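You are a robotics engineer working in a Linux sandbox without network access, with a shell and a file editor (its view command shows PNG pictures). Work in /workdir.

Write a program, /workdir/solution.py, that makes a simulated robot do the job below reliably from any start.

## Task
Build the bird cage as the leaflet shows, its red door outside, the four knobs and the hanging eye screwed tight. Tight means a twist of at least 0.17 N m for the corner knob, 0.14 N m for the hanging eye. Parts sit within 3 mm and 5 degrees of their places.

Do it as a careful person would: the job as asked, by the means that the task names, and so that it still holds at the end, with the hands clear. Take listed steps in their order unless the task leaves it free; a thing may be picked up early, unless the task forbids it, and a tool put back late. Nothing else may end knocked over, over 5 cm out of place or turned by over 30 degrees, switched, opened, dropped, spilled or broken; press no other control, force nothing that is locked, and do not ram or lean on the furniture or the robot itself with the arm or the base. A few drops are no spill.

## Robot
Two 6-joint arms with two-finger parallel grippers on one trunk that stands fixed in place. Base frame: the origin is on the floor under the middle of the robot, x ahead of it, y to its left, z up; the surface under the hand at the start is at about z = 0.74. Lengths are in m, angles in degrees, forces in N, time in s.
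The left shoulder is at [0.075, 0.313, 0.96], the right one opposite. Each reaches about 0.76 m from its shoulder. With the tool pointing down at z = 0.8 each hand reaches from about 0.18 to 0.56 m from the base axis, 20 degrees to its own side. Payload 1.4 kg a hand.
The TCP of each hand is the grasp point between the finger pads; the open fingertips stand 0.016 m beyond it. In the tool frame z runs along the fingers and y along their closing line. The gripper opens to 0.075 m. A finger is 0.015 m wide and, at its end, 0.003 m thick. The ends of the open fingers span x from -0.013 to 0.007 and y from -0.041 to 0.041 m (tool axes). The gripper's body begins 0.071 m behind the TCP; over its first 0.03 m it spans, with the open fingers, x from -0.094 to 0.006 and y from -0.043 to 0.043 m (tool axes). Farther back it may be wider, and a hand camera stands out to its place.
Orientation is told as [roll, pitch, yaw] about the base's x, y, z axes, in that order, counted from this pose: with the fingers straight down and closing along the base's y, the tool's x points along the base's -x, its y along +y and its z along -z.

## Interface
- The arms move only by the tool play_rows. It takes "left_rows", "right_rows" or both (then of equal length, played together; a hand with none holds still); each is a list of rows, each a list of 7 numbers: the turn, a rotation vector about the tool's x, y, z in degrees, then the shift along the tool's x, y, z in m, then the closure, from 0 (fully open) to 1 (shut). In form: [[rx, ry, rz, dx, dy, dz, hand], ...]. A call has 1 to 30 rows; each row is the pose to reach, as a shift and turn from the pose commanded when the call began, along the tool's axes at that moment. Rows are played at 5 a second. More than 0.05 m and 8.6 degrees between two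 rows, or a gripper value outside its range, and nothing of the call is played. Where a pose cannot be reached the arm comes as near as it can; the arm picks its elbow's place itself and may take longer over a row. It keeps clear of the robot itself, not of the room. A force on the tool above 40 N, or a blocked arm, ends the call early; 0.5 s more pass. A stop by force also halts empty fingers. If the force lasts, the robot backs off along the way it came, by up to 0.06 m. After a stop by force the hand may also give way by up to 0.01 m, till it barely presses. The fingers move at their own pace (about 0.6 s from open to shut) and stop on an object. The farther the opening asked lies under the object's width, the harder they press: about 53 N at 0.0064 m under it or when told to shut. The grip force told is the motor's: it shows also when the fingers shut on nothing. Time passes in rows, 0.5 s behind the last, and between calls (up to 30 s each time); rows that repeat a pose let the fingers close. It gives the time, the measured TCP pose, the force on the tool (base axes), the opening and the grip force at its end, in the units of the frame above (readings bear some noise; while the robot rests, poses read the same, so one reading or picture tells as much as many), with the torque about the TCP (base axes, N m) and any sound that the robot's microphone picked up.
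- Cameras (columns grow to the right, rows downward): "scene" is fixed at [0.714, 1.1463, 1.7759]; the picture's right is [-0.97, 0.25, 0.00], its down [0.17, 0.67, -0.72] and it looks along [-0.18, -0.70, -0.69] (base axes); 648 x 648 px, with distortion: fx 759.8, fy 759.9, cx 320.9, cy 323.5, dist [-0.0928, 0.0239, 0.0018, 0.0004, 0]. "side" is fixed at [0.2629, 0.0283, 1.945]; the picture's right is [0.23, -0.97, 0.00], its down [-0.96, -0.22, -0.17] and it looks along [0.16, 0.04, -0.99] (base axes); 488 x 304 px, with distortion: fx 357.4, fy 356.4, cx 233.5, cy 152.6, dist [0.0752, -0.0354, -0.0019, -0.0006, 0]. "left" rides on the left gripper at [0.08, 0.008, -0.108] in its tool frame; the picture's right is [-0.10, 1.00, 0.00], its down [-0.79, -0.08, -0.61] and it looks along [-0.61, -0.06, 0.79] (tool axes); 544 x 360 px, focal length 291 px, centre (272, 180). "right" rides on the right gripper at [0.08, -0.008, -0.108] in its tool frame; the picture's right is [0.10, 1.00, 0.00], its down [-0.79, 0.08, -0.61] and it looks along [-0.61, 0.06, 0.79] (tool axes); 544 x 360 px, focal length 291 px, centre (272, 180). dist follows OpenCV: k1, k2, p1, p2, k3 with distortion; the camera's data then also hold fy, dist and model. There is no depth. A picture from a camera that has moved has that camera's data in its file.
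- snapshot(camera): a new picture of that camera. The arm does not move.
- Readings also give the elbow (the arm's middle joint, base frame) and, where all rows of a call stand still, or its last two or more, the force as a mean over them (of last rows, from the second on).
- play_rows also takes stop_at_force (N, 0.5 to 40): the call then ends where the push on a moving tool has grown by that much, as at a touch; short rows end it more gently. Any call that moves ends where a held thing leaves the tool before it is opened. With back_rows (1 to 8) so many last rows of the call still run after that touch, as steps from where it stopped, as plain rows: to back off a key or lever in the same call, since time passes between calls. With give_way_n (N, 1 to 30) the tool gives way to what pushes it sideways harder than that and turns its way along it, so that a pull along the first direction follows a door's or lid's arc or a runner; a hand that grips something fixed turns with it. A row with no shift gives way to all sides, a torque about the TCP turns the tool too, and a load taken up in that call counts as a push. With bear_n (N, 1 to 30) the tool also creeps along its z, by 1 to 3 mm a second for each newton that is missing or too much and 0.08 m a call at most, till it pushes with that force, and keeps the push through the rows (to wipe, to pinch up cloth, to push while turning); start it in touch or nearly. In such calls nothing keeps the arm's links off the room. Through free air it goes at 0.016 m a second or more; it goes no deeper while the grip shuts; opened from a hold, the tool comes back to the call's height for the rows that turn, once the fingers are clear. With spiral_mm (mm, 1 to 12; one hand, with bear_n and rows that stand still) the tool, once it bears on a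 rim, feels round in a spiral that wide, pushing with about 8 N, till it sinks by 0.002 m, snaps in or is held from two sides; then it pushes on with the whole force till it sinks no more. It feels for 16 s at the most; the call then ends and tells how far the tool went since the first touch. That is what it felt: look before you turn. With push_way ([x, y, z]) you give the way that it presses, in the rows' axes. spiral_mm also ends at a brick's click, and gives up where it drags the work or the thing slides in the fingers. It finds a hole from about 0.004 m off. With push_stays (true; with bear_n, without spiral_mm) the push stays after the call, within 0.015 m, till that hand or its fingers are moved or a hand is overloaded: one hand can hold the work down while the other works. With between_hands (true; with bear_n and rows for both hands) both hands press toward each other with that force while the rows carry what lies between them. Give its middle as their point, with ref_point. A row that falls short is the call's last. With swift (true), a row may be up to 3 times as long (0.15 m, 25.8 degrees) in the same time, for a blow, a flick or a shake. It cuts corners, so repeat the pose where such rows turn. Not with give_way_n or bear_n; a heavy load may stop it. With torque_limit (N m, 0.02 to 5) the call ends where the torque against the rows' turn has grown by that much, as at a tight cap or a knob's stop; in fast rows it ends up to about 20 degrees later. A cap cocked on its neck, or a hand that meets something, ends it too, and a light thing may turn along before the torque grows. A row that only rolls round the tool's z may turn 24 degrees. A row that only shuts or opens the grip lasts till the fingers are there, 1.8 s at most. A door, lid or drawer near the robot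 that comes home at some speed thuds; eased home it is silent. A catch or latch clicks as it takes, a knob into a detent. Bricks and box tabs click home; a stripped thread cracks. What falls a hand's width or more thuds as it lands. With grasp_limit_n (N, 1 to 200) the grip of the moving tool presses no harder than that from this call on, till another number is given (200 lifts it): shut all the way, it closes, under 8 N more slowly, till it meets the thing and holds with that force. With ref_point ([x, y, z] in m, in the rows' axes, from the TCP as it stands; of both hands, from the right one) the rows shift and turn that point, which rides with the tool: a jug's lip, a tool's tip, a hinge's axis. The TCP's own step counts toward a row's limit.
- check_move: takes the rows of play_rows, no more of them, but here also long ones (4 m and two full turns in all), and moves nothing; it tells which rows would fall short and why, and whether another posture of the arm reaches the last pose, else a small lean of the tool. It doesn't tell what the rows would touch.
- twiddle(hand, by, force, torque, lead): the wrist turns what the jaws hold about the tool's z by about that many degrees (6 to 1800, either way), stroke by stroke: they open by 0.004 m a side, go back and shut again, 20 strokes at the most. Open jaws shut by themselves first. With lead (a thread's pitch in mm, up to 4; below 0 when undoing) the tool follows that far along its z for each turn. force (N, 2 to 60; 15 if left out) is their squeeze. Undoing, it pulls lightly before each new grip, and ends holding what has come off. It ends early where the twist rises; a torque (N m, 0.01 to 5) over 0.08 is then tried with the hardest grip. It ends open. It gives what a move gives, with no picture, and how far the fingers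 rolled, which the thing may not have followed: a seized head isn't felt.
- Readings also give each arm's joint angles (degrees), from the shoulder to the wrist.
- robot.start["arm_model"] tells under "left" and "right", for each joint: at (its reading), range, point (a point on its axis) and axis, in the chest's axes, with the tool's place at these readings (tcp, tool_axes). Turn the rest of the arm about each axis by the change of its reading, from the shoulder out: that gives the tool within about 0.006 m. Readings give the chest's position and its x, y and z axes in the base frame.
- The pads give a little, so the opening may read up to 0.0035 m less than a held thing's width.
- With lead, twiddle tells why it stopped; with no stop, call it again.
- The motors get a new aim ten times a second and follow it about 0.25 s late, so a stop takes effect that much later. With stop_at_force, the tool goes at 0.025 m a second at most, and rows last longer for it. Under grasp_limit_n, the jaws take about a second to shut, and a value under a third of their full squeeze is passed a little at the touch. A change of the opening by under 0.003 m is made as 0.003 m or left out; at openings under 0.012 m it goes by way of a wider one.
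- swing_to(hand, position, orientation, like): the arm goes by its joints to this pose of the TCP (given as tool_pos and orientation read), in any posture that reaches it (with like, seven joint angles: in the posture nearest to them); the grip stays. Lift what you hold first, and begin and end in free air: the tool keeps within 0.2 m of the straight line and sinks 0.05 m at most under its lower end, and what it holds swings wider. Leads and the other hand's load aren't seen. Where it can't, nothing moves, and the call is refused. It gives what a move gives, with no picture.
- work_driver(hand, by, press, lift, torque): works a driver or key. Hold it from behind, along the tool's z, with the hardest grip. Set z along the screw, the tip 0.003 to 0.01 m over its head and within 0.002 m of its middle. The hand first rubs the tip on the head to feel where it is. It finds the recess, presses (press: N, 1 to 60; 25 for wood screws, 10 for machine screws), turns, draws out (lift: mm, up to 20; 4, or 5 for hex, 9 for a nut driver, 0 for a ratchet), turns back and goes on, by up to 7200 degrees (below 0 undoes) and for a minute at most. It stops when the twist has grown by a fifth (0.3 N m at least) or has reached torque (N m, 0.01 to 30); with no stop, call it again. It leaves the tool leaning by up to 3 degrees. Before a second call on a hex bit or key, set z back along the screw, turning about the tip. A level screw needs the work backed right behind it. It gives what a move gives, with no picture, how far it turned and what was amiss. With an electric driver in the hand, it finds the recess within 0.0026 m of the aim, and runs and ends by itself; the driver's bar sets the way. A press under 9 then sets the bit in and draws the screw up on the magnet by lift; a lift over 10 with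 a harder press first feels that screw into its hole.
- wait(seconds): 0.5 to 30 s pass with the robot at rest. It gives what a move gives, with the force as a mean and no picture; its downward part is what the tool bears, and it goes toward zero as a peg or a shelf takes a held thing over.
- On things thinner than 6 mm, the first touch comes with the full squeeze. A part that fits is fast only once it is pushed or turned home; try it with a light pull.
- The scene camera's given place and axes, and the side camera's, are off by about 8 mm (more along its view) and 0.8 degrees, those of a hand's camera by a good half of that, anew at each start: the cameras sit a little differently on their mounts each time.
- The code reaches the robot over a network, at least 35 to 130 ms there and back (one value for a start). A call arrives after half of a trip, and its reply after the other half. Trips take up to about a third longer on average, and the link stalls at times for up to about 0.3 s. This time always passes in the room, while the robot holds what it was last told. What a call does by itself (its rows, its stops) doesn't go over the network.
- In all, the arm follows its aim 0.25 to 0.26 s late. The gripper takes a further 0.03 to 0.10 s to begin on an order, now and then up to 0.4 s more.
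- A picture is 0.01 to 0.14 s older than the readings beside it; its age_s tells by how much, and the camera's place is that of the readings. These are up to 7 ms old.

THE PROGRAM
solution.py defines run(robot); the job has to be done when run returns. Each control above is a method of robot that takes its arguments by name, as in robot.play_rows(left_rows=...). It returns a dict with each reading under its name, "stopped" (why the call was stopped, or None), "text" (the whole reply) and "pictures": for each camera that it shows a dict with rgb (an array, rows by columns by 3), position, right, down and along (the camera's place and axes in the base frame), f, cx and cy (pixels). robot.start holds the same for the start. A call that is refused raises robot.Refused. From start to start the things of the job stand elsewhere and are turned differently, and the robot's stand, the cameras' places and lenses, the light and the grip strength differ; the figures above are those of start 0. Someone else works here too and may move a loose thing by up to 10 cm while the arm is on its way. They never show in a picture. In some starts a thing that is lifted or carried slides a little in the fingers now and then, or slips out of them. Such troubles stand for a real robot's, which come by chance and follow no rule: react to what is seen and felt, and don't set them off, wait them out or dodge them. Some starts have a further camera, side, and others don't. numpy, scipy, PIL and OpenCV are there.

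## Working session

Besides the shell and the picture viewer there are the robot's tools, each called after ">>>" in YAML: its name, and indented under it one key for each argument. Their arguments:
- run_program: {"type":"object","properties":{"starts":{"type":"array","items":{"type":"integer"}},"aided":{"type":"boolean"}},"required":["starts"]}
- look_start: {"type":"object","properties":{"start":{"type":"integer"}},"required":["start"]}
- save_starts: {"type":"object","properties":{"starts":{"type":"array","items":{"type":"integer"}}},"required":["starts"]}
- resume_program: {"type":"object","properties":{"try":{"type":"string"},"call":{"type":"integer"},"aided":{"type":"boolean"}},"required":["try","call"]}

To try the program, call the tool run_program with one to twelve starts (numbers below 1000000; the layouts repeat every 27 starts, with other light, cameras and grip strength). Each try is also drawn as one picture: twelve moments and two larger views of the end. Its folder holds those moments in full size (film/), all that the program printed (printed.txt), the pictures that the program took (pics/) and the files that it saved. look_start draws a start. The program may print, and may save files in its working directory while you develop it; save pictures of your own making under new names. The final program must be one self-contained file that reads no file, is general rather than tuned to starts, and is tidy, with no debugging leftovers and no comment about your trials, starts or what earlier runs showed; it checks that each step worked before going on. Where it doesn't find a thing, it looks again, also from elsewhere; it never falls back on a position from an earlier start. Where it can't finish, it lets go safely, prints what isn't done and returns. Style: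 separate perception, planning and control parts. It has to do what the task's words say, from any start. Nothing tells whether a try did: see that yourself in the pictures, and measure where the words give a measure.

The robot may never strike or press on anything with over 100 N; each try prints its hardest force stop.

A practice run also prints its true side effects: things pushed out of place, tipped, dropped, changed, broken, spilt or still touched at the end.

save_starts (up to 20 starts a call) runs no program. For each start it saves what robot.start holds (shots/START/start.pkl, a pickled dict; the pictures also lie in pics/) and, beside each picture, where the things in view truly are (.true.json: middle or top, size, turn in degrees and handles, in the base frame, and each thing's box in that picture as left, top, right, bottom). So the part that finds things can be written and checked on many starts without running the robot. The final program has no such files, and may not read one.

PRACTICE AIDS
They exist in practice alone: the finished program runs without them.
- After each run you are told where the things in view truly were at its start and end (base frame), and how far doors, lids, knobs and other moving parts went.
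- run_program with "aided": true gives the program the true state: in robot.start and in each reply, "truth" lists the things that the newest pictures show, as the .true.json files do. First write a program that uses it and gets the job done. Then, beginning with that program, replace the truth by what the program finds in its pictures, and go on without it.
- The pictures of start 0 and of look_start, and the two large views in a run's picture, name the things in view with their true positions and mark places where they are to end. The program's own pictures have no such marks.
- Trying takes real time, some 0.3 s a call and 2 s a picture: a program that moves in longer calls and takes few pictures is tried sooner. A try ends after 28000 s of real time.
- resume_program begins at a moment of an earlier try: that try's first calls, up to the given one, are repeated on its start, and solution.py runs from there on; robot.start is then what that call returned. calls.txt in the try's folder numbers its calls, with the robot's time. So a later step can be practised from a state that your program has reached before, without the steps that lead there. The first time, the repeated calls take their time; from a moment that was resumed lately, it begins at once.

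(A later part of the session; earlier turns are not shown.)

```bash
cd /workdir; wc src/*.py; ls dev; cat dev/build.sh; cat dev/xfull.py; cat dev/harness.py
```

```text
   138    554   3647 src/a_geom.py
   142   1136   8625 src/b_shape.py
   138   1097   7413 src/c_arm.py
   323   2505  19700 src/d_see.py
   255   2016  13714 src/e_kit.py
   376   2226  19494 src/f_world.py
   207   1467  12584 src/g_find.py
   414   2945  24891 src/h_plan.py
   137    781   7257 src/i_ctrl.py
   273   1495  14951 src/j_job.py
   182   1083   9774 src/k_fit.py
   100    511   4885 src/l_job.py
  2685  17816 146935 total
L
__pycache__
am1.py
am2.py
am3.py
am4.py
ba.py
build.sh
built.py
cage.py
cal.py
cal2.py
cal3.py
cal4.py
col.py
e1.py
e2.py
e3.py
e4.py
e5.py
e6.py
e7.py
ed.py
env.py
explib.py
fake.py
fd.py
fd2.py
fing.py
fing2.py
fr.py
fr2.py
harness.py
kin0.py
kit0.py
lib2.py
mont.py
ov.py
routes.py
st.py
t.py
t2.py
tmp_find.py
top.py
tv.py
vs.py
why.py
x1.py
x10.py
x2.py
x3.py
x4.py
x5.py
x6.py
x7.py
x8.py
x9.py
xfull.py
#!/bin/bash
# usage: build.sh experiment.py  -> dev solution.py
cd /workdir; cat src/*.py > dev/cage.py
(echo "import sys,os; os.environ['OMP_NUM_THREADS']='1'; os.environ['OPENBLAS_NUM_THREADS']='1'; sys.path.insert(0,'/workdir/dev')"; echo "import harness; from harness import *"; cat dev/$1) > solution.py
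cd dev; python -c "import cage"
def run(robot):
    w=Builder(begin(robot,states=False))
    try: w.build(robot.start); log('DONE')
    except Exception: log(traceback.format_exc())
"""dev harness: logs calls and pictures, checkpoints the worker's state"""
import pickle,time,os,io,cv2,numpy as np,traceback
import cage
from cage import *
np.set_printoptions(precision=2,suppress=True,linewidth=220)
class Pk(pickle.Pickler):
    def persistent_id(s,o):
        if isinstance(o,Kind): return [k for k,v in KINDS.items() if v is o][0]
        if isinstance(o,Bot): return 'robot'
class Un(pickle.Unpickler):
    def persistent_load(s,k): return s.robot if k=='robot' else KINDS[k]
def dump(o,f):
    with open(f,'wb') as h: Pk(h).dump(o)
def undump(f,robot=None):
    u=Un(open(f,'rb')); u.robot=robot; return u.load()
def overlay(w,pic,k=1,only=None,cam=None):
    th=w.known(); im=(255*(pic.rgb/255.)**.8).astype('uint8'); im[pic.sight<50]=im[pic.sight<50]*(.85,.85,1)
    im=cv2.resize(im,None,fx=k,fy=k,interpolation=cv2.INTER_CUBIC)
    idx=[i for i,t in enumerate(th) if only is None or t.name in only]
    if idx:
      M=Marks(pic,[(t.kind.shape,inv(pic.place)@w.apparent(pic,t).pose()) for t in th],idx)
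      if len(M.pixel):
        M.search(3,2); ok=(M.fits/(1+M.offsets**2)**2).max(1)
        for p,n,o in zip(M.pixel,M.normal,ok):
          q=(p+.5)*k-.5; t=n[::-1]*(1,-1)*k*.6
          cv2.line(im,tuple(((q-t)*16).astype(int)),tuple(((q+t)*16).astype(int)),(0,255,255) if o>.2 else (255,0,255),1,cv2.LINE_AA,4)
    return im
class Bot:
    def __init__(s,robot,n=0): s.r=robot; s.start=robot.start; s.Refused=robot.Refused; s.n=n; s.f=open('trace.txt','w'); s.clock=0; s.t0=time.time(); s.truth=robot.start.get('truth')
    def __getattr__(s,name):
        def call(**k):
            s.n+=1
            try: r=getattr(s.r,name)(**k)
            except s.Refused as e: log('REFUSED',name,str(e)[:300]); raise
            s.last=r; s.clock=r.get('clock',s.clock); s.truth=r.get('truth') or s.truth
            if r.get('stopped'): log('STOPPED',r['stopped'][:200])
            for key in r:
                if 'reach' in key or 'sound' in key or 'heard' in key: log('NOTE',key,str(r[key])[:200])
            s.f.write(f"#{s.n} {name} { {a:(len(b) if 'rows' in a else b) for a,b in k.items()} }\n{r.get('text','') if name!='snapshot' else ''}\n"); s.f.flush()
            return r
        return call
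RAW=True; BOT=None; LOG=None
def log(*a):
    print(f'[{BOT.n}]',*a,file=LOG,flush=True)
def mm(g): return '['+' '.join(f'{v:.1f}' for v in g[:3]*1e3)+' | '+' '.join(f'{v:.1f}' for v in g[3:]/DEG)+']'
def begin(robot,n=0,states=False):
    global BOT,LOG
    BOT=Bot(robot,n); LOG=open('log.txt','w'); os.makedirs('ov',exist_ok=True); os.makedirs('ck',exist_ok=True); cage.log=log; cage.mm=mm; cage.checkpoint=checkpoint; cage.lag=lag; cage.show=show; cage.tru=tru
    old=World.observe
    def observe(self,picture,only=None):
        if states:
            dump((self,dict(rgb=picture.rgb,f=picture.f,centre=picture.centre,name=picture.name,sight=picture.sight.astype('f2')),only),f'ov/{BOT.n:04d}.pkl')
        r=old(self,picture,only)
        cv2.imwrite(f'ov/{BOT.n:04d}_{picture.name}.jpg',overlay(self,picture)[...,::-1],[1,92])
        if RAW: cv2.imwrite(f'ov/{BOT.n:04d}_{picture.name}.png',picture.rgb[...,::-1])
        print(f'    see {BOT.n} {picture.name}',' '.join(f"{t.name.replace(' ','')}:{v:.2f}" for t,v in r.items()),file=LOG,flush=True)
        return r
    World.observe=observe
    def init(self,*a):
        Exception.__init__(self,*a); import inspect
        w=next((f.frame.f_locals['self'] for f in inspect.stack(0) if isinstance(f.frame.f_locals.get('self'),Worker)),None)
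        if w: dump(w,f'ck/T{BOT.n}.pkl')
    Trouble.__init__=init
    return BOT
def checkpoint(w,tag=''):
    dump(w,f'ck/{BOT.n}.pkl'); log('CHECKPOINT',tag,f'{BOT.clock:.0f}s {time.time()-BOT.t0:.0f}r')
def restore(robot,run,n,**k):
    b=begin(robot,n,**k); w=undump(f'/workdir/runs/{run}/ck/{n}.pkl',b)
    if not hasattr(w.world,'guises'): w.world.guises={h:Frame(w.world.belief,w.world.room,np.eye(4),ON_TABLE) for h in HANDS}
    if not hasattr(w.planner,'reserved'): w.planner.reserved=[]
    if not hasattr(w.rig,'anchored'): w.rig.anchored={h:False for h in HANDS}
    return w
def show(legs):
    if not legs: return 'NONE'
    o=[]
    for h,s in legs:
        T=s.pose@h.grasp.tool; o.append(f"{h.hand[0]}{(h.grasp.centre*1e3).round().astype(int).tolist()}p{math.degrees(math.acos(-T[2,2])):.0f}>{s.kind}".replace(' ',''))
    return ' '.join(o)

def lag(hand,aims,reading,headings,tool,held):
    with open('lag.pkl','ab') as f: pickle.dump(dict(n=BOT.n,hand=hand,aims=aims,reading=reading,heading=headings[-1],weight=tool.arm.weight(tool.joints()),held=held and held.name,com=held and apply(held.local,held.kind.middle),q=tool.joints()),f)
NAMES={'cage base':'base','cage floor insert':'tray','short cage panel':'short','long cage panel':'long','doorway cage panel':'doorway','corner post':'post','perch':'perch','seed cup':'cup','cage roof':'roof','cage door':'door'}
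TRUE={}
def tru(w,thing):
    """estimate and truth of a thing's middle in the base's frame (mm), with tilt and yaw"""
    t=BOT.truth
    if not t: return ''
    t=t['things'] if isinstance(t,dict) else t
    for o in t:
        if NAMES.get(o['name'])=='base': TRUE['base']=o
    b=TRUE.get('base'); kind=thing.name.split()[0]
    c=[o for o in t if NAMES.get(o['name'])==kind]
    if not b or not c: return 'TRUTH?'
    o=min(c,key=lambda o:np.linalg.norm(o['centre']-thing.middle()))
    B=w.things['base'].pose(); yb=b['yaw']*DEG; yb+=round(wrap(yaw_of(B)-yb)/math.pi)*math.pi
    rel=rot_z(-yb)@(np.array(o['centre'])-b['centre'])+(0,0,.098)
    L=inv(B)@thing.pose(); est=apply(L,thing.kind.middle)
    per=2*math.pi/len(thing.kind.twins)
    return f"ERR {np.round((est-rel)*1e3,1)} tilt e{tilt_of(L)/DEG:.1f} t{o['tilt']} yaw e{wrap(yaw_of(L),math.pi/2)/DEG:.1f} t{wrap(o['yaw']*DEG-yb,math.pi/2)/DEG:.0f} true {np.round(rel*1e3,1)}"
```

```bash
cd /workdir; cat src/j_job.py src/l_job.py
```

```text
# ---------------------------------------------------------------------------- control: finding and handling the parts

def home(arm):
    return arm.inverse(pose((0.29, 0.06 + 0.33 * arm.side, 1.11), tool_axes(45 * DEG, -15 * DEG * arm.side)))


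class Worker:
    """Looks at, picks up, passes on and sets down the parts."""

    def __init__(self, robot):
        self.world = World()
        self.rig, self.planner, self.finder = Rig(robot, self.world), Planner(self.world), Finder(self.world)
        self.things, self.tools = self.world.things, self.world.tools
        self.fixed = [name for name in robot.start["pictures"] if name not in HANDS]

    def look(self, camera, only=None):
        picture = self.rig.snapshot(camera)
        picture.supports = self.world.observe(picture, only)
        return picture

    def go(self, hand, goal):
        """Moves an arm to joint angles by a free path, sending the other arm home if it is in the way."""
        tool, idle = self.tools[hand], other(hand)
        blocked = self.planner.space(arm=idle).clearance(tool.arm, goal, tool.opening, self.planner.load(hand))[0] < 0.002
        corners = None if blocked else self.planner.path(hand, goal)
        if corners is None and travel(self.tools[idle].joints(), home(self.tools[idle].arm)) > 0.02:
            away = self.planner.path(idle, home(self.tools[idle].arm))
            if away is not None:
                self.rig.travel(idle, away)
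        corners = self.planner.path(hand, goal) if corners is None else corners
        if corners is None:
            raise Trouble(f"the {hand} arm finds no free path")
        self.rig.travel(hand, corners)

    def go_home(self, hand):
        if travel(self.tools[hand].joints(), home(self.tools[hand].arm)) > 0.02:
            self.go(hand, home(self.tools[hand].arm))

    def make_room(self, hand, poses, opening):
        """Sends the other arm home if it is near where this one has to go."""
        tool, idle = self.tools[hand], self.tools[other(hand)]
        centres, radii = idle.arm.body(idle.joints(), idle.opening, self.planner.load(idle.hand))
        if Space([], centres[0], radii).clearance(tool.arm, tool.arm.inverse(np.array(poses)), opening, self.planner.load(hand),
                                                  own=False).min() < 0.03:
            self.go_home(idle.hand)

    def peer(self, hand, points, wanted):
        """Takes the picture by a hand that shows most of what is wanted of some points, if there is one that shows enough."""
        space, options = self.planner.space(arm=other(hand)), []
        for target in self.world.rng.choice(points, 8, p=wanted / wanted.sum()):
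            steep = [view for view in zip(*self.planner.views(hand, target, (0.2, 0.38), space, 500)) if view[1][2, 2] < -0.55]
            options += [(wanted @ self.world.plainness(self.world.imagine(hand, *view), points), view[0]) for view in steep[:24:3]]
        for gain, q in sorted(options, key=lambda option: -option[0])[:4]:
            corners = self.planner.path(hand, q) if gain > 2.5 else None
            if corners is not None:
                self.rig.travel(hand, corners)
                return self.look(hand)
        return None

    def tour(self, near=np.zeros(3), within=9.0):
        """Has the free hands take pictures of the table, or of a part of it, until they have shown its spots about twice."""
        spots = itertools.product(np.arange(-0.33, 0.2, 0.045), np.arange(-0.58, 0.6, 0.045), [0.018])
        points, pictures = apply(self.things["table"].pose(), list(spots)), []
        wanted = 1e-6 + (np.linalg.norm(points[:, :2] - near[:2], axis=1) < within) * np.where(points[:, 0] < 0.7, 1.0, 0.3)
        for hand in [hand for hand in HANDS if not self.world.held(hand)]:
            own, before = points[:, 1] * self.tools[hand].arm.side > -0.15, len(pictures)
            while len(pictures) < before + 7 and (picture := self.peer(hand, points[own], wanted[own])):
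                pictures.append(picture)
                wanted *= 1 - 0.75 * self.world.plainness(picture, points)
            self.go_home(hand)
        return pictures

    def survey(self, start):
        """Finds the furniture and the parts, and learns on them how the arms and the cameras are off."""
        for hand in HANDS:
            self.world.sight_fingers(hand, start["pictures"][hand])
            self.rig.anchor(hand)
        for hand in HANDS:
            self.go_home(hand)
        pictures = [self.rig.snapshot(name) for name in self.fixed]
        rack, table = self.things["rack"], self.things["table"]
        if self.finder.find([rack], pictures, 2.0, looks=FULL_RACK):
            raise Trouble("the rack is not to be seen")
        for name, local in SLOTS.items():
            self.things[name].reset(rack, local, spread((0.5, 0.5, 0.1), (0.3, 0.3, 0.5 if "perch" not in name else 5)))
            self.things[name].known = True
        table.reset(rack, slot(5.5, -264, 0), spread((6, 6, 0.1), (0.02, 0.02, 0.2)))
        table.known = True
        for picture in pictures:
            self.world.observe(picture)
        big = [self.things[name] for name in ("leaflet", "base", "roof", "tray")]
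        for _ in range(2):
            lost = [thing for thing in big if not thing.known]
            self.finder.find([thing for thing in lost if thing.kind.pinches], pictures, 3.0)
            self.finder.find([thing for thing in lost if not thing.kind.pinches], pictures, 3.0,
                             near=apply(table.pose(), (0.2, 0, 0)), askew=25 * DEG)
            for picture in pictures[:len(self.fixed)]:
                self.world.observe(picture, lost)
            self.planner.surveyed = all(thing.known for thing in big)
            pictures += self.tour() if len(pictures) == len(self.fixed) else []
        for kinds in (("cup", "door"), ("knob",), ("eye",)):
            self.finder.find([thing for kind in kinds for thing in self.world.all(kind)], pictures, 2.0)
        for thing in self.things.values():
            if not thing.known:
                self.seek(thing)
        self.planner.surveyed = True

    def confirm(self, hand, thing):
        """Looks at a thing, which someone may have moved, and gives it up as lost if it is not about there."""
        if thing.parent is self.world.room:
            thing.loosen(spread((2.5, 2.5, 0), (0, 0, 1.5)), thing.kind.middle)
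        if self.look(hand).supports.get(thing, 1) < SUPPORTED and thing.parent is self.world.room:
            self.lose(thing)
            raise Trouble(f"the {thing.name} is not where it was")

    def lose(self, thing):
        thing.attach(self.world.room)
        thing.known = False

    def seek(self, thing):
        """Searches for a thing that has been moved or has fallen, round its last place and then all over the table."""
        last, near, looks = thing.pose(), thing.middle(), self.world.assembly(thing)
        thing.known = False
        for within in (0.15, 9.0, 9.0):
            pictures = self.tour(near, within) + [self.look(name) for name in self.fixed]
            if not self.finder.find([thing], pictures, 2.0, near=near, within=within, looks=looks):
                break
        else:
            raise Trouble(f"the {thing.name} is not to be seen")
        if thing.name == "base":
            thing.local = thing.kind.nearest_twin(thing.local, last)
        log("found", thing.name, thing.middle() * 1000, near * 1000, round(tilt_of(thing.pose()) / DEG))

    def withdraw(self, hand):
        """Takes a hand out of a tight place: up with what it holds, else back along its fingers."""
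        tool, thing = self.tools[hand], self.world.held(hand)
        if thing and tool.opening < thing.grasp.width - 0.0045:
            self.lose(thing)
        elif thing:
            self.rig.glide(hand, shifted(tool.pose(), self.planner.site(thing, thing.pose(), 0.0).lift * EZ))
        if not self.world.held(hand) and self.planner.space().clearance(tool.arm, tool.joints(), tool.opening)[0] < MARGIN:
            self.rig.open(hand, max(tool.opening, self.rig.asked[hand]))
            self.rig.glide(hand, backed(tool.pose(), 0.04))

    def persist(self, step, thing, *args, tries=7):
        """Carries out a step with a thing, starting it afresh after each trouble."""
        for tries_left in reversed(range(tries)):
            try:
                for lost in (self.things["base"], thing):
                    if not lost.known:
                        self.seek(lost)
                step(thing, *args)
                checkpoint(self, thing.name)
                return
            except Trouble as trouble:
                log("TROUBLE", trouble)
                for hand in HANDS:
                    with contextlib.suppress(Trouble):
                        self.withdraw(hand)
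                if not tries_left:
                    raise
                if isinstance(trouble, NoWay) and step != self.put_aside and thing.name != "base":
                    with contextlib.suppress(Trouble):
                        self.persist(self.put_aside, thing, tries=1)

    def approach(self, thing, hand, place, opening):
        """Takes the open fingers by sight to a tool pose, which is a function of what is seen of a thing."""
        trim = np.zeros(6)
        if not isinstance(thing.parent, Tool):
            self.make_room(hand, [backed(place(), STANDOFF), place(), shifted(place(), 0.1 * EZ)], opening)
        self.rig.open(hand, opening)
        self.go(hand, self.tools[hand].arm.inverse(backed(place(), STANDOFF)))
        for back in (0.024, 0):
            self.confirm(hand, thing)
            self.rig.glide(hand, backed(place(), back), trim=trim)
            trim += 0.7 * self.rig.miss(hand, backed(place(), back))

    def pick(self, thing, hold):
        """Goes to a thing and shuts a hand on it."""
        hand, grasp = hold
        self.approach(thing, hand, lambda: thing.pose() @ grasp.tool, grasp.opening)
        at = mm(gap(inv(grasp.tool) @ inv(thing.pose()) @ self.tools[hand].pose(), np.eye(4)))
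        opening = self.rig.shut(hand, grasp.force)
        log("at", at, round((opening - grasp.width) * 1000, 1))
        if grasp.flat is None and opening > grasp.width / 2:
            grasp.width = self.rig.shut(hand, grasp.force)
            opening = grasp.width
        if not -0.0045 < opening - grasp.width < 0.003:
            self.rig.open(hand, grasp.opening)
            if not isinstance(thing.parent, Tool):
                self.lose(thing)
            raise Trouble(f"the {hand} hand missed the {thing.name}")
        self.world.grip(thing, hold)

    def regard(self, camera, thing):
        """Looks at a held thing, and seeks it more widely if it does not show where it is thought to be."""
        picture = self.look(camera)
        if picture.supports.get(thing, 1) < SUPPORTED:
            thing.parent.strain(0.7 * DEG)
            thing.loosen(spread((3, 0.5, 3), 3), thing.grasp.centre)
            picture.supports |= self.world.observe(picture, [thing])
        log("   ", camera, round(picture.supports.get(thing, -1), 2), tru(self, thing))
        return picture.supports

    def check_hold(self, thing):
        """Looks how a thing now sits in the fingers."""
        hand = thing.parent.hand
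        if self.tools[hand].opening < thing.grasp.width - 0.0045:
            raise Trouble(f"the {thing.name} slipped out")
        before = thing.local
        thing.loosen(spread((0.7, 0.1, 0.7), (0.3, 1.5, 0.3) if thing.grasp.flat else 1.5), thing.grasp.centre)
        self.regard(hand, thing)
        log("hold", mm(gap(thing.local, before)))

    def let_go(self, hand, opening):
        self.rig.open(hand, opening)
        self.tools[hand].strain(0.2 * DEG)
        self.rig.glide(hand, backed(self.tools[hand].pose(), STANDOFF), 0.02)

    def carry(self, thing, T):
        """Takes a held thing to a pose by a free path."""
        tool = thing.parent
        self.go(tool.hand, tool.arm.inverse(T @ inv(thing.local)))
        self.check_hold(thing)

    def set_down(self, thing, site):
        """Lowers a held thing onto the table or the rack and leaves it there."""
        hand, rough = thing.parent.hand, 1 if site.kind == "table" else 15
        self.rig.glide(hand, shifted(site.pose, -0.0015 * EZ) @ inv(thing.local))
        thing.attach(self.world.room)
        if site.rest is None:
            thing.loosen(spread((1.5, 1.5, 3), 3), thing.grasp.centre)
            self.world.expect(thing, self.world.room, site.pose, spread((50, 50, 0.1 * rough), (0.07 * rough, 0.07 * rough, 30)))
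        else:
            thing.reset(self.world.room, site.rest, spread((3, 3, 0.1), (0.1, 0.1, 8)))
        self.let_go(hand, thing.grasp.opening)
        self.confirm(hand, thing)

    def bring(self, thing, goals, liking=0.0, rough=False):
        """Brings a thing to one of the goal sites, or over it if it is a seat, changing the hold as needed; gives that site."""
        legs = self.planner.route(thing, goals, liking, rough)
        if legs is None:
            raise NoWay(f"there is no way to bring the {thing.name} to its place")
        for hold, site in legs:
            if not isinstance(thing.parent, Tool):
                lift = self.planner.site(thing, thing.pose()).lift
                self.pick(thing, hold)
                self.rig.glide(hold.hand, shifted(self.tools[hold.hand].pose(), lift * EZ))
                self.check_hold(thing)
            elif thing.parent.hand != hold.hand:
                giver, opening = thing.parent.hand, thing.grasp.opening
                self.pick(thing, hold)
                self.let_go(giver, opening)
                self.go_home(giver)
            self.carry(thing, shifted(site.pose, site.lift * EZ + site.aside))
            if site.kind in ("table", "rack"):
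                self.set_down(thing, site)
        return site

    def put_aside(self, thing):
        """Sets a thing down nearby where the cage leaves it in reach: on its foot if it has one, or at the worst as it lies."""
        lying = max(thing.kind.rests, key=lambda rest: rest[2, :3] @ thing.pose()[2, :3])
        for rests, rough in ((thing.kind.stands, False), ([lying], True)):
            sites = self.planner.resting_sites(thing, rests if thing.parent is not self.things["rack"] else [])
            sites.sort(key=lambda site: np.linalg.norm(site.pose[:2, 3] - thing.middle()[:2]) + 0.8 * abs(site.pose[0, 3] - 0.38))
            sites = list(itertools.islice((site for site in sites[:120] if self.planner.in_reach(thing, site.pose)), 30)) * 4
            with contextlib.suppress(NoWay):
                if sites:
                    goals = sites if rough else [self.planner.leaning(thing, site) for site in sites]
                    return self.bring(thing, goals, np.array([2 * tilt_of(site.pose) for site in sites]), rough)
        raise NoWay(f"there is no way to set the {thing.name} aside")


# ---------------------------------------------------------------------------- the job

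RANK = {"knob": 1, "short": -3, "cup": 1, "perch": 1}


class Builder(Fitter):
    """Builds the cage in the order of the leaflet."""

    def loose_parts(self):
        parts = [thing for thing in self.world.known() if thing.parent is self.world.room and thing.kind.pinches and thing.name != "base"]
        return sorted(parts, key=lambda thing: thing.kind.radius)

    def in_the_way(self, spot):
        space = Space([(CAGE, spot)])
        return [thing for thing in self.loose_parts()
                if space.gaps(carried(thing.kind, thing.pose())[None, :, :3], thing.kind.balls[:, 3])[0] < 0.012]

    def choose_spot(self):
        """A place for the cage that both arms reach, with little in the way."""
        x = max(0.40, self.things["table"].pose()[0, 3] - 0.27)
        most = min(self.things["rack"].pose()[1, 3] - 0.265, 0.03)
        return min((flat_pose(x, y, CAGE_YAW) for y in np.linspace(min(most, -0.01), most, 5)),
                   key=lambda T: sum(0.5 + 10 * thing.kind.radius for thing in self.in_the_way(T)) + 20 * abs(T[1, 3]))

    def gather(self):
        """Fetches, as far as it can be done now, the parts that the cage would shut in."""
        for thing in self.loose_parts():
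            if abs(thing.middle()[1]) < 0.25 and not self.planner.in_reach(thing, thing.pose()):
                with contextlib.suppress(Trouble):
                    self.persist(self.put_aside, thing, tries=2)

    def clear_spot(self, spot):
        """Takes away what lies where the cage is to stand; the tray goes into the base if there is no other room for it."""
        for thing in self.in_the_way(spot):
            with contextlib.suppress(Trouble):
                self.persist(self.put_aside, thing, tries=2)
        for thing in self.in_the_way(spot):
            self.persist(self.build_in if thing.name == "tray" else self.put_aside, thing)

    def place_base(self, base, spot):
        self.bring(base, [Site(spot @ twin, 0.045, "table") for twin in base.kind.twins])
        base.local = base.kind.nearest_twin(base.local, spot)
        miss = gap(base.pose(), spot)
        log("base", mm(miss))
        if np.linalg.norm(miss[:2]) > 0.025 or abs(miss[5]) > 10 * DEG:
            raise Trouble("the base has not come to its place")

    def empty_seats(self, thing):
        """The seats for a part's kind that no other part has taken, the farthest from the left arm first."""
        base, kind = self.things["base"], thing.name.split()[0]
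        taken = [one.local[:2, 3] for one in self.world.all(kind) if one.parent is base and one is not thing]
        seats = [seat for seat in SEATS[kind] if all(np.linalg.norm(seat[:2, 3] - place) > 0.02 for place in taken)]
        return sorted(seats, key=lambda seat: -np.linalg.norm((base.pose() @ seat)[:2, 3] - (0.06, 0.3)))

    def build_in(self, thing):
        """Fits a part to an empty seat of its kind."""
        kind, seats = thing.name.split()[0], self.empty_seats(thing)
        self.fit(thing, self.things["doorway" if kind == "door" else "base"], seats, WAYS[kind],
                 [RANK.get(kind, 3) * rank for rank in range(len(seats))])

    def screw_on(self, thing):
        self.build_in(thing)
        seat = min(self.empty_seats(thing), key=lambda seat: np.linalg.norm(seat[:3, 3] - thing.local[:3, 3]))
        self.tighten(thing, seat, TWISTS[thing.name.split()[0]])

    def park(self, doorway):
        """Lays the doorway on the short panels' empty holders, where it no longer hides the long panel."""
        self.bring(doorway, [Site(self.things["rack"].pose() @ local, 0.03, "rack") for local in SHELF])

    def steps(self):
        """The steps after the base, in their order."""
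        every, knobs = self.world.all, sorted(self.world.all("knob"), key=lambda knob: -abs(knob.middle()[1]))
        return ([(self.build_in, thing) for kind in ("tray", "cup", "perch", "post", "short") for thing in every(kind)]
                + [(self.park, self.things["doorway"])]
                + [(self.build_in, self.things[name]) for name in ("long", "doorway", "door", "roof")]
                + [(self.screw_on, thing) for thing in knobs + every("eye")])

    def build(self, start):
        self.survey(start)
        checkpoint(self, "survey")
        self.assemble()

    def assemble(self):
        spot = self.choose_spot()
        self.planner.reserved = [(CAGE, spot)]
        log("site", spot[:2, 3], [t.name for t in self.in_the_way(spot)])
        self.gather()
        self.clear_spot(spot)
        self.persist(self.place_base, self.things["base"], spot)
        self.gather()
        for step, thing in self.steps():
            self.persist(step, thing)
        for hand in HANDS:
            self.go_home(hand)


def run(robot):
    Builder(robot).build(robot.start)
```

```bash
cd /workdir; cat src/k_fit.py src/i_ctrl.py; cd dev; ./build.sh xfull.py; cat L; cat ov.py
```

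```text
# ---------------------------------------------------------------------------- control: putting in and screwing on

class Fitter(Worker):
    """Puts the parts into their seats, and screws them tight."""

    def jostle(self):
        """Allows for the cage's having been pushed a little."""
        self.things["base"].loosen(spread((0.4, 0.4, 0), (0, 0, 0.25)))

    def mind_cage(self, supports):
        """Gives the cage up as lost if a picture that should show it does not."""
        base = self.things["base"]
        seen = [supports[one] for one in self.world.family(base) if one in supports and one.kind.radius > 0.06]
        if seen and max(seen) < 1.3 * SUPPORTED and np.mean(seen) < SUPPORTED:
            self.lose(base)
            raise Trouble("the cage is not where it was")

    def watch(self, thing, target, poses):
        """Sends the free hand to where its camera best shows a held thing and what it goes into."""
        hand, idle = thing.parent.hand, other(thing.parent.hand)
        space = self.planner.space(arm=hand, poses=self.tools[hand].arm.inverse(np.array(poses)))
        q, cameras = self.planner.views(idle, thing.pose()[:3, 3], (0.12, 0.26 + thing.kind.radius), space, 6000, 200)
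        chosen = self.world.rng.permutation(len(q))[:30]
        doubts = [self.world.foresee(idle, q[i], cameras[i], thing, self.world.family(target)) for i in chosen]
        log("views", len(q), np.sort(doubts)[:5] * 1000)
        for i in chosen[np.argsort(doubts)[:3]]:
            corners = self.planner.path(idle, q[i])
            if corners is not None:
                self.rig.travel(idle, corners)
                return

    def locate(self, thing, target, poses):
        """Looks from side to side until it is known well enough where a held part is over its target."""
        hand = thing.parent.hand
        for _ in range(3):
            self.watch(thing, target, poses)
            self.mind_cage(self.regard(other(hand), thing))
            self.regard(hand, thing)
            log("  doubt", round(self.world.doubt(thing, target) * 1000, 2))
            if self.world.doubt(thing, target) < 0.0007:
                break

    def insert(self, thing, target, seat, way):
        """Lowers a held part into a seat on a target, and leaves it there."""
        tool, hand, mouth = thing.parent, thing.parent.hand, way.mouth
        trim = np.zeros(6)

        def goal(height, share=0.0):
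            return target.pose() @ pose(height * EZ + share * way.aside) @ seat @ inv(thing.local)

        def offset():
            return gap(inv(target.pose()) @ thing.pose(), seat)

        def height():
            tool.strain(0.3 * DEG)
            self.jostle()
            thing.loosen(spread((0.5, 0.1, 0.5), 1), thing.grasp.centre)
            for camera in (other(hand), hand):
                self.regard(camera, thing)
            log("  seen", mm(offset()))
            return offset()[2]

        for attempt in range(9):
            hover = goal(mouth + (0.005 if attempt else 0.009), 0.3)
            self.rig.swoop(hand, goal(mouth + HEADROOM, 0.6), hover, hover, trim)
            trim += self.rig.miss(hand, hover) / (1.3 + attempt / 2)
            log("hover", mm(offset()))
            if attempt % 3 == 0:
                self.locate(thing, target, [goal(z) for z in np.linspace(way.thread, mouth + HEADROOM, 5)])
            else:
                self.regard(other(hand), thing)
            log("  seen", mm(offset()))
            self.rig.swoop(hand, goal(mouth + HEADROOM, 0.3), goal(mouth + 0.005), goal(mouth - 0.006), trim)
            log("down", mm(offset()))
            if height() < max(mouth - 0.003, (mouth + way.thread) / 2):
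                break
            tool.strain(0.3 * DEG)
        else:
            raise Trouble(f"the {thing.name} does not go in")
        for beyond in (0.002, 0.006, 0.012):
            self.rig.glide(hand, goal(way.thread - beyond), 0.008, trim)
            log("bottom", mm(offset()), self.rig.reply[f"{hand}_contact_force"])
            if height() < way.thread + 0.0025:
                break
        thing.attach(target)
        thing.loosen(spread((1, 1, 2), 1.5))
        self.let_go(hand, thing.grasp.opening)
        self.jostle()
        for camera in (other(hand), hand):
            self.look(camera)
        log("  left", mm(offset()), tru(self, thing))

    def seated(self, thing, target, seats, way):
        """Whether a part that no hand holds is down in one of the seats."""
        local = inv(target.pose()) @ thing.pose()
        return not isinstance(thing.parent, Tool) and any(
            np.linalg.norm(local[:2, 3] - seat[:2, 3]) < 0.004 and local[2, 3] - seat[2, 3] < way.thread + 0.0035
            and tilt_of(local) < (12 if way.thread else 4) * DEG for seat in seats)

    def fit(self, thing, target, seats, way, liking=None):
        """Takes a part to one of the given seats on a target and puts it in."""
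        if not self.seated(thing, target, seats, way):
            turns_ = [pose(R=rot_z(k * 15 * DEG)) for k in range(24)] if way.thread else thing.kind.twins[::len(thing.kind.twins) // 8 or 1]
            choices = [seat @ turn for seat in seats for turn in turns_]
            goals = [self.planner.site(thing, target.pose() @ pose(way.thread * EZ) @ seat, way.mouth - way.thread + HEADROOM,
                                       target.pose()[:3, :3] @ way.aside) for seat in choices]
            site = self.bring(thing, goals, np.repeat(liking, len(turns_)) if liking else 0.0)
            checkpoint(self, "over")
            self.insert(thing, target, next(seat for seat, goal in zip(choices, goals) if goal is site), way)
            if not self.seated(thing, target, seats, way):
                raise Trouble(f"the {thing.name} is not down in its seat")
        thing.attach(target)

    def tighten(self, thing, seat, twist):
        """Screws a part that sits on its thread down to its seat, stroke by stroke, until it takes more than a given twist."""
        base, ring = self.things["base"], thing.kind is KINDS["eye"]
        (hand, grasp), start, swing = self.planner.strokes(thing, base.pose() @ seat)
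        log("strokes", hand, round(tilt_of(grasp.tool @ pose(R=TOOL_DOWN)) / DEG), start / DEG, swing / DEG)
        tool, end, trim = self.tools[hand], start - swing, np.zeros(6)

        def place(angle):
            local = pose((*(thing.local[:2, 3] + seat[:2, 3]) / 2, max(thing.local[2, 3], seat[2, 3])), rot_z(angle))
            return base.pose() @ local @ grasp.tool

        def grip_angle():
            """The angle farthest from the stroke's end at which the pads meet the part squarely."""
            return start - (start - yaw_of(thing.local) + 12 * DEG) % (math.pi / 2) + 12 * DEG if ring else start

        def sweep(a, b, step, **options):
            angles = a + (b - a) * eased(int(1.5 * abs(b - a) / step) + 2)
            return self.rig.follow(hand, tool.arm.inverse(np.array([place(angle) for angle in angles])), trim, **options)

        def reached():
            return yaw_of(inv(base.pose()) @ tool.pose() @ inv(grasp.tool))

        def torque():
            return self.rig.reply[f"{hand}_wrist_torque"][2]

        self.approach(thing, hand, lambda: place(grip_angle()), grasp.opening)
        turned_, idle, firm = 0.0, [0.07], 0
        for stroke in range(int(10 * 2 * math.pi / swing)):
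            angle = first = grip_angle()
            opening = self.rig.shut(hand, SCREW_GRIP)
            if min(abs(opening - hold[2]) for hold in thing.kind.pinches[:2]) > 0.005:
                self.let_go(hand, grasp.opening)
                raise Trouble(f"the {hand} hand missed the {thing.name}")
            if not firm:
                stopped = sweep(first, end, (5 if ring else 8) * DEG, torque_limit=twist)
                angle = first + wrap(reached() - first + swing / 2) - swing / 2
                firm = int(bool(stopped) or torque() > np.median(idle) + 0.8 * twist)
                idle += [] if firm else [torque()]
            readings = []
            while firm and angle > end + 2 * DEG and sum(reading > np.median(idle) + 1.45 * twist for reading in readings) < 2:
                sweep(angle, angle - 3 * DEG, 3 * DEG)
                angle -= 3 * DEG
                readings.append(torque())
            tight = sum(reading > np.median(idle) + 1.45 * twist for reading in readings) >= 2
            firm = firm and max(readings, default=1) > np.median(idle) + 0.7 * twist
            turned_ += first - angle
            log(" stroke", stroke, round(opening * 1000, 1), round(turned_ / DEG), round(torque(), 2), np.array(readings), mm(gap(tool.pose(), place(angle))),
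                self.rig.reply[f"{hand}_contact_force"])
            self.rig.open(hand, grasp.opening)
            thing.local = shifted(thing.local @ pose(R=rot_z(angle - first)), -PITCH * (first - angle) / (2 * math.pi) * EZ)
            thing.loosen(spread((0.1, 0.1, 0.3), (0.3, 0.3, 6)))
            if tight:
                break
            self.rig.move(hand, tool.arm.inverse(np.array([place(a) for a in np.linspace(
                angle, grip_angle(), int(abs(grip_angle() - angle) / (7 * DEG)) + 3)[1:]])), trim)
            trim += 0.3 * self.rig.miss(hand, place(grip_angle()))
            if ring or stroke % 4 == 1:
                self.jostle()
                self.look(hand)
                log("     ", mm(gap(thing.local, seat)))
        self.let_go(hand, grasp.opening)
        self.jostle()
        thing.loosen(spread((0.3, 0.3, 1.5), 1))
        self.look(hand)
        log("  screwed", mm(gap(thing.local, seat)))
        if not tight or thing.local[2, 3] - seat[2, 3] > 0.0035:
            raise Trouble(f"the {thing.name} does not come tight on its seat")


# ---------------------------------------------------------------------------- control

FRICTION_LAG = np.array([0.22, 0.5, 0.4, 0.25, 0.33, 0.28]) * DEG
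SCREW_GRIP = 28


def eased(count):
    """Shares of a way for so many rows, starting and ending slowly."""
    share = np.arange(1, count + 1) / count
    return share * share * (3 - 2 * share)


class Rig:
    """Drives the robot's arms to true joint angles, and keeps the world's tools up to date."""

    def __init__(self, robot, world):
        self.robot, self.world = robot, world
        self.nominal = {hand: Kinematics(hand) for hand in HANDS}
        self.aim, self.anchored, self.heading = {}, {}, {hand: np.zeros(6) for hand in HANDS}
        self.closure = {hand: max(1 - robot.start[f"{hand}_opening"] / FULL_OPENING, 0.0) for hand in HANDS}
        self.asked = {hand: FULL_OPENING for hand in HANDS}
        self.note(robot.start)

    def note(self, reply, moved=None, way=()):
        self.reply = {name: value for name, value in reply.items() if name != "pictures"}
        for hand, tool in self.world.tools.items():
            R = Rotation.from_euler("xyz", reply[f"{hand}_orientation"], degrees=True).as_matrix() @ TOOL_DOWN
            reading = self.nominal[hand].inverse(pose(reply[f"{hand}_tool_pos"], R))
            if np.isnan(reading).any():
                reading = np.delete(reply[f"{hand}_joint angles"], 2) * DEG
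            tool.read(reading, reply[f"{hand}_opening"], way if hand == moved else ())

    def snapshot(self, camera):
        return self.world.take(camera, self.robot.snapshot(camera=camera)["pictures"][camera])

    def anchor(self, hand):
        """Makes the pose that is commanded a known one: that at which the hand stands."""
        self.aim[hand], self.anchored[hand] = self.world.tools[hand].reading, True
        T = self.nominal[hand].forward(self.aim[hand])
        angles = Rotation.from_matrix(T[:3, :3] @ TOOL_DOWN).as_euler("xyz", degrees=True)
        try:
            self.note(self.robot.swing_to(hand=hand, position=T[:3, 3].tolist(), orientation=angles.tolist()))
        except self.robot.Refused:
            pass

    def send(self, hand, aims, way=(), **options):
        """Plays one call of rows through joint readings; tells why it was stopped, if it was."""
        steps = inv(self.nominal[hand].forward(self.aim[hand])) @ self.nominal[hand].forward(np.array(aims))
        rows = [[*(rotvec(step[:3, :3]) / DEG).tolist(), *step[:3, 3].tolist(), float(self.closure[hand])] for step in steps]
        reply = self.robot.play_rows(**{f"{hand}_rows": rows}, **options)
        self.note(reply, hand, way)
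        astray = reply["stopped"] or any("out of reach" in name for name in reply)
        self.aim[hand] = self.world.tools[hand].reading if astray else aims[-1]
        self.anchored[hand] &= not astray
        return reply["stopped"]

    def follow(self, hand, q, trim=0.0, **options):
        """Goes through rows of true joint angles, leading each joint by its friction's lag."""
        tool = self.world.tools[hand]
        if np.isnan(q).any():
            raise Trouble(f"the {hand} arm cannot reach")
        headings, lashes = [self.heading[hand]], [tool.lash]
        for step in np.diff(np.vstack([tool.joints(), q]), axis=0):
            headings.append(np.clip(headings[-1] + step / (0.2 * DEG), -1, 1))
            lashes.append(np.clip(lashes[-1] + step / (0.3 * DEG), -1, 1))
        readings = tool.readings_at(q, np.array(lashes[1:]))
        aims = np.clip(readings + FRICTION_LAG * headings[1:] + trim, LIMITS[:, 0] + 0.2 * DEG, LIMITS[:, 1] - 0.2 * DEG)
        for first in range(0, len(q), 30):
            stopped = self.send(hand, aims[first:first + 30], readings[first:first + 30], **options)
            if stopped:
                self.heading[hand] = np.zeros(6)
                return stopped
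        self.heading[hand] = headings[-1]
        lag(hand, aims, tool.reading, headings, tool, self.world.held(hand))
        return None

    def rows(self, hand, corners, pace):
        """Joint angles for rows along straight legs in joint space, at about pace metres a row."""
        arm, rows = self.world.tools[hand].arm, []
        for a, b in zip(corners, corners[1:]):
            poses = arm.forward(np.linspace(a, b, 9))
            steps = np.array([gap(U, T) for T, U in zip(poses, poses[1:])])
            length = 8 * max(np.linalg.norm(steps[:, :3], axis=1).max(), 0.3 * np.linalg.norm(steps[:, 3:], axis=1).max())
            rows.append(a + (b - a) * eased(int(1.5 * length / pace) + 2)[:, None])
        return np.vstack(rows)

    def line(self, hand, start, end, pace):
        """Joint angles for rows along a straight line of the tool."""
        step = gap(end, start)
        length = max(np.linalg.norm(step[:3]), 0.3 * np.linalg.norm(step[3:]))
        poses = [nudge(start, step * share) for share in eased(int(1.5 * length / pace) + 3)]
        return self.world.tools[hand].arm.inverse(np.array(poses))

    def move(self, hand, q, trim=0.0):
        stopped = self.follow(hand, q, trim)
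        if stopped:
            raise Trouble(f"the {hand} arm was stopped: {stopped}")

    def travel(self, hand, corners):
        """Goes along a path through free air."""
        tool = self.world.tools[hand]
        if not self.anchored[hand] or np.abs(self.aim[hand] - tool.reading).max() > 2 * DEG and not self.world.held(hand):
            log("ANCHOR", hand, (self.aim[hand] - tool.reading) / DEG)
            self.anchor(hand)
        self.move(hand, self.rows(hand, corners, 0.036))

    def glide(self, hand, end, pace=0.012, trim=0.0):
        """Moves the tool straight to a pose."""
        self.move(hand, self.line(hand, self.world.tools[hand].pose(), end, pace), trim)

    def swoop(self, hand, top, hover, end, trim):
        """Comes straight from one pose through a second to a third, each joint moving, so that its lag repeats."""
        arm = self.world.tools[hand].arm
        q, stroke = self.line(hand, top, end, 0.006), arm.inverse(hover) - arm.inverse(top)
        way = np.where(stroke > -0.3 * DEG, 1, -1)
        share = np.linalg.norm(arm.forward(q)[:, :3, 3] - top[:3, 3], axis=1) / np.linalg.norm(gap(hover, top)[:3])
        q -= np.outer(np.maximum(1 - share / 0.8, 0), way * np.maximum(2.2 * FRICTION_LAG + 0.2 * DEG - way * stroke, 0))
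        back = self.line(hand, self.world.tools[hand].pose(), arm.forward(q[0]), 0.014)
        self.move(hand, np.vstack([back, q[:1], q]), trim)

    def miss(self, hand, T):
        """By how much the joints fall short of those for the pose T."""
        tool = self.world.tools[hand]
        return tool.arm.inverse(T) - tool.joints()

    def open(self, hand, opening):
        self.closure[hand], self.asked[hand] = float(np.clip(1 - opening / FULL_OPENING, 0, 1)), opening
        if abs(self.world.tools[hand].opening - opening) > 0.001:
            self.send(hand, [self.aim[hand]] * 2, grasp_limit_n=200)

    def shut(self, hand, force):
        """Shuts the fingers, and gives the opening at which they stop."""
        self.closure[hand] = 1.0
        self.send(hand, [self.aim[hand]] * 3, grasp_limit_n=200 if force > 50 else force)
        return self.world.tools[hand].opening
#!/bin/bash
# log of a run without the see lines
d=$(ls -d /workdir/runs/${1}* | tail -1); grep -v '^    see' $d/log.txt | cut -c1-${2:-200}
import sys,glob,cv2,numpy as np
# usage: ov.py run n1 n2 ... [cCOLS] [sSCALE]
run=glob.glob(f'/workdir/runs/{sys.argv[1]}*')[0]; cols=2; sc=1; ims=[]
for a in sys.argv[2:]:
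    if a[0]=='c': cols=int(a[1:]); continue
    if a[0]=='s': sc=float(a[1:]); continue
    crop=None
    if ':' in a: a,c=a.split(':'); crop=[int(v) for v in c.split(',')]
    raw=a[0]=='r'; a=a.lstrip('r')
    for f in sorted(glob.glob(f'{run}/ov/{int(a):04d}_*'+('.png' if raw else '.jpg'))):
        im=cv2.imread(f)
        if raw: im=(255*(im/255.)**.6).astype("uint8")
        if crop: im=im[crop[1]:crop[3],crop[0]:crop[2]]
        elif im.shape[0]==360: im=im[:290]
        im=cv2.resize(im,None,fx=sc,fy=sc,interpolation=cv2.INTER_CUBIC); cv2.putText(im,f.split('/')[-1][:-4],(3,12),0,.45,(0,0,255),1); ims.append(im)
h=max(i.shape[0] for i in ims); w=max(i.shape[1] for i in ims); cols=min(cols,len(ims)); rows=-(-len(ims)//cols)
o=np.zeros((rows*h,cols*w,3),'uint8')
for k,i in enumerate(ims): o[k//cols*h:k//cols*h+i.shape[0],k%cols*w:k%cols*w+i.shape[1]]=i
cv2.imwrite('/workdir/tmp/a.png',o)
```

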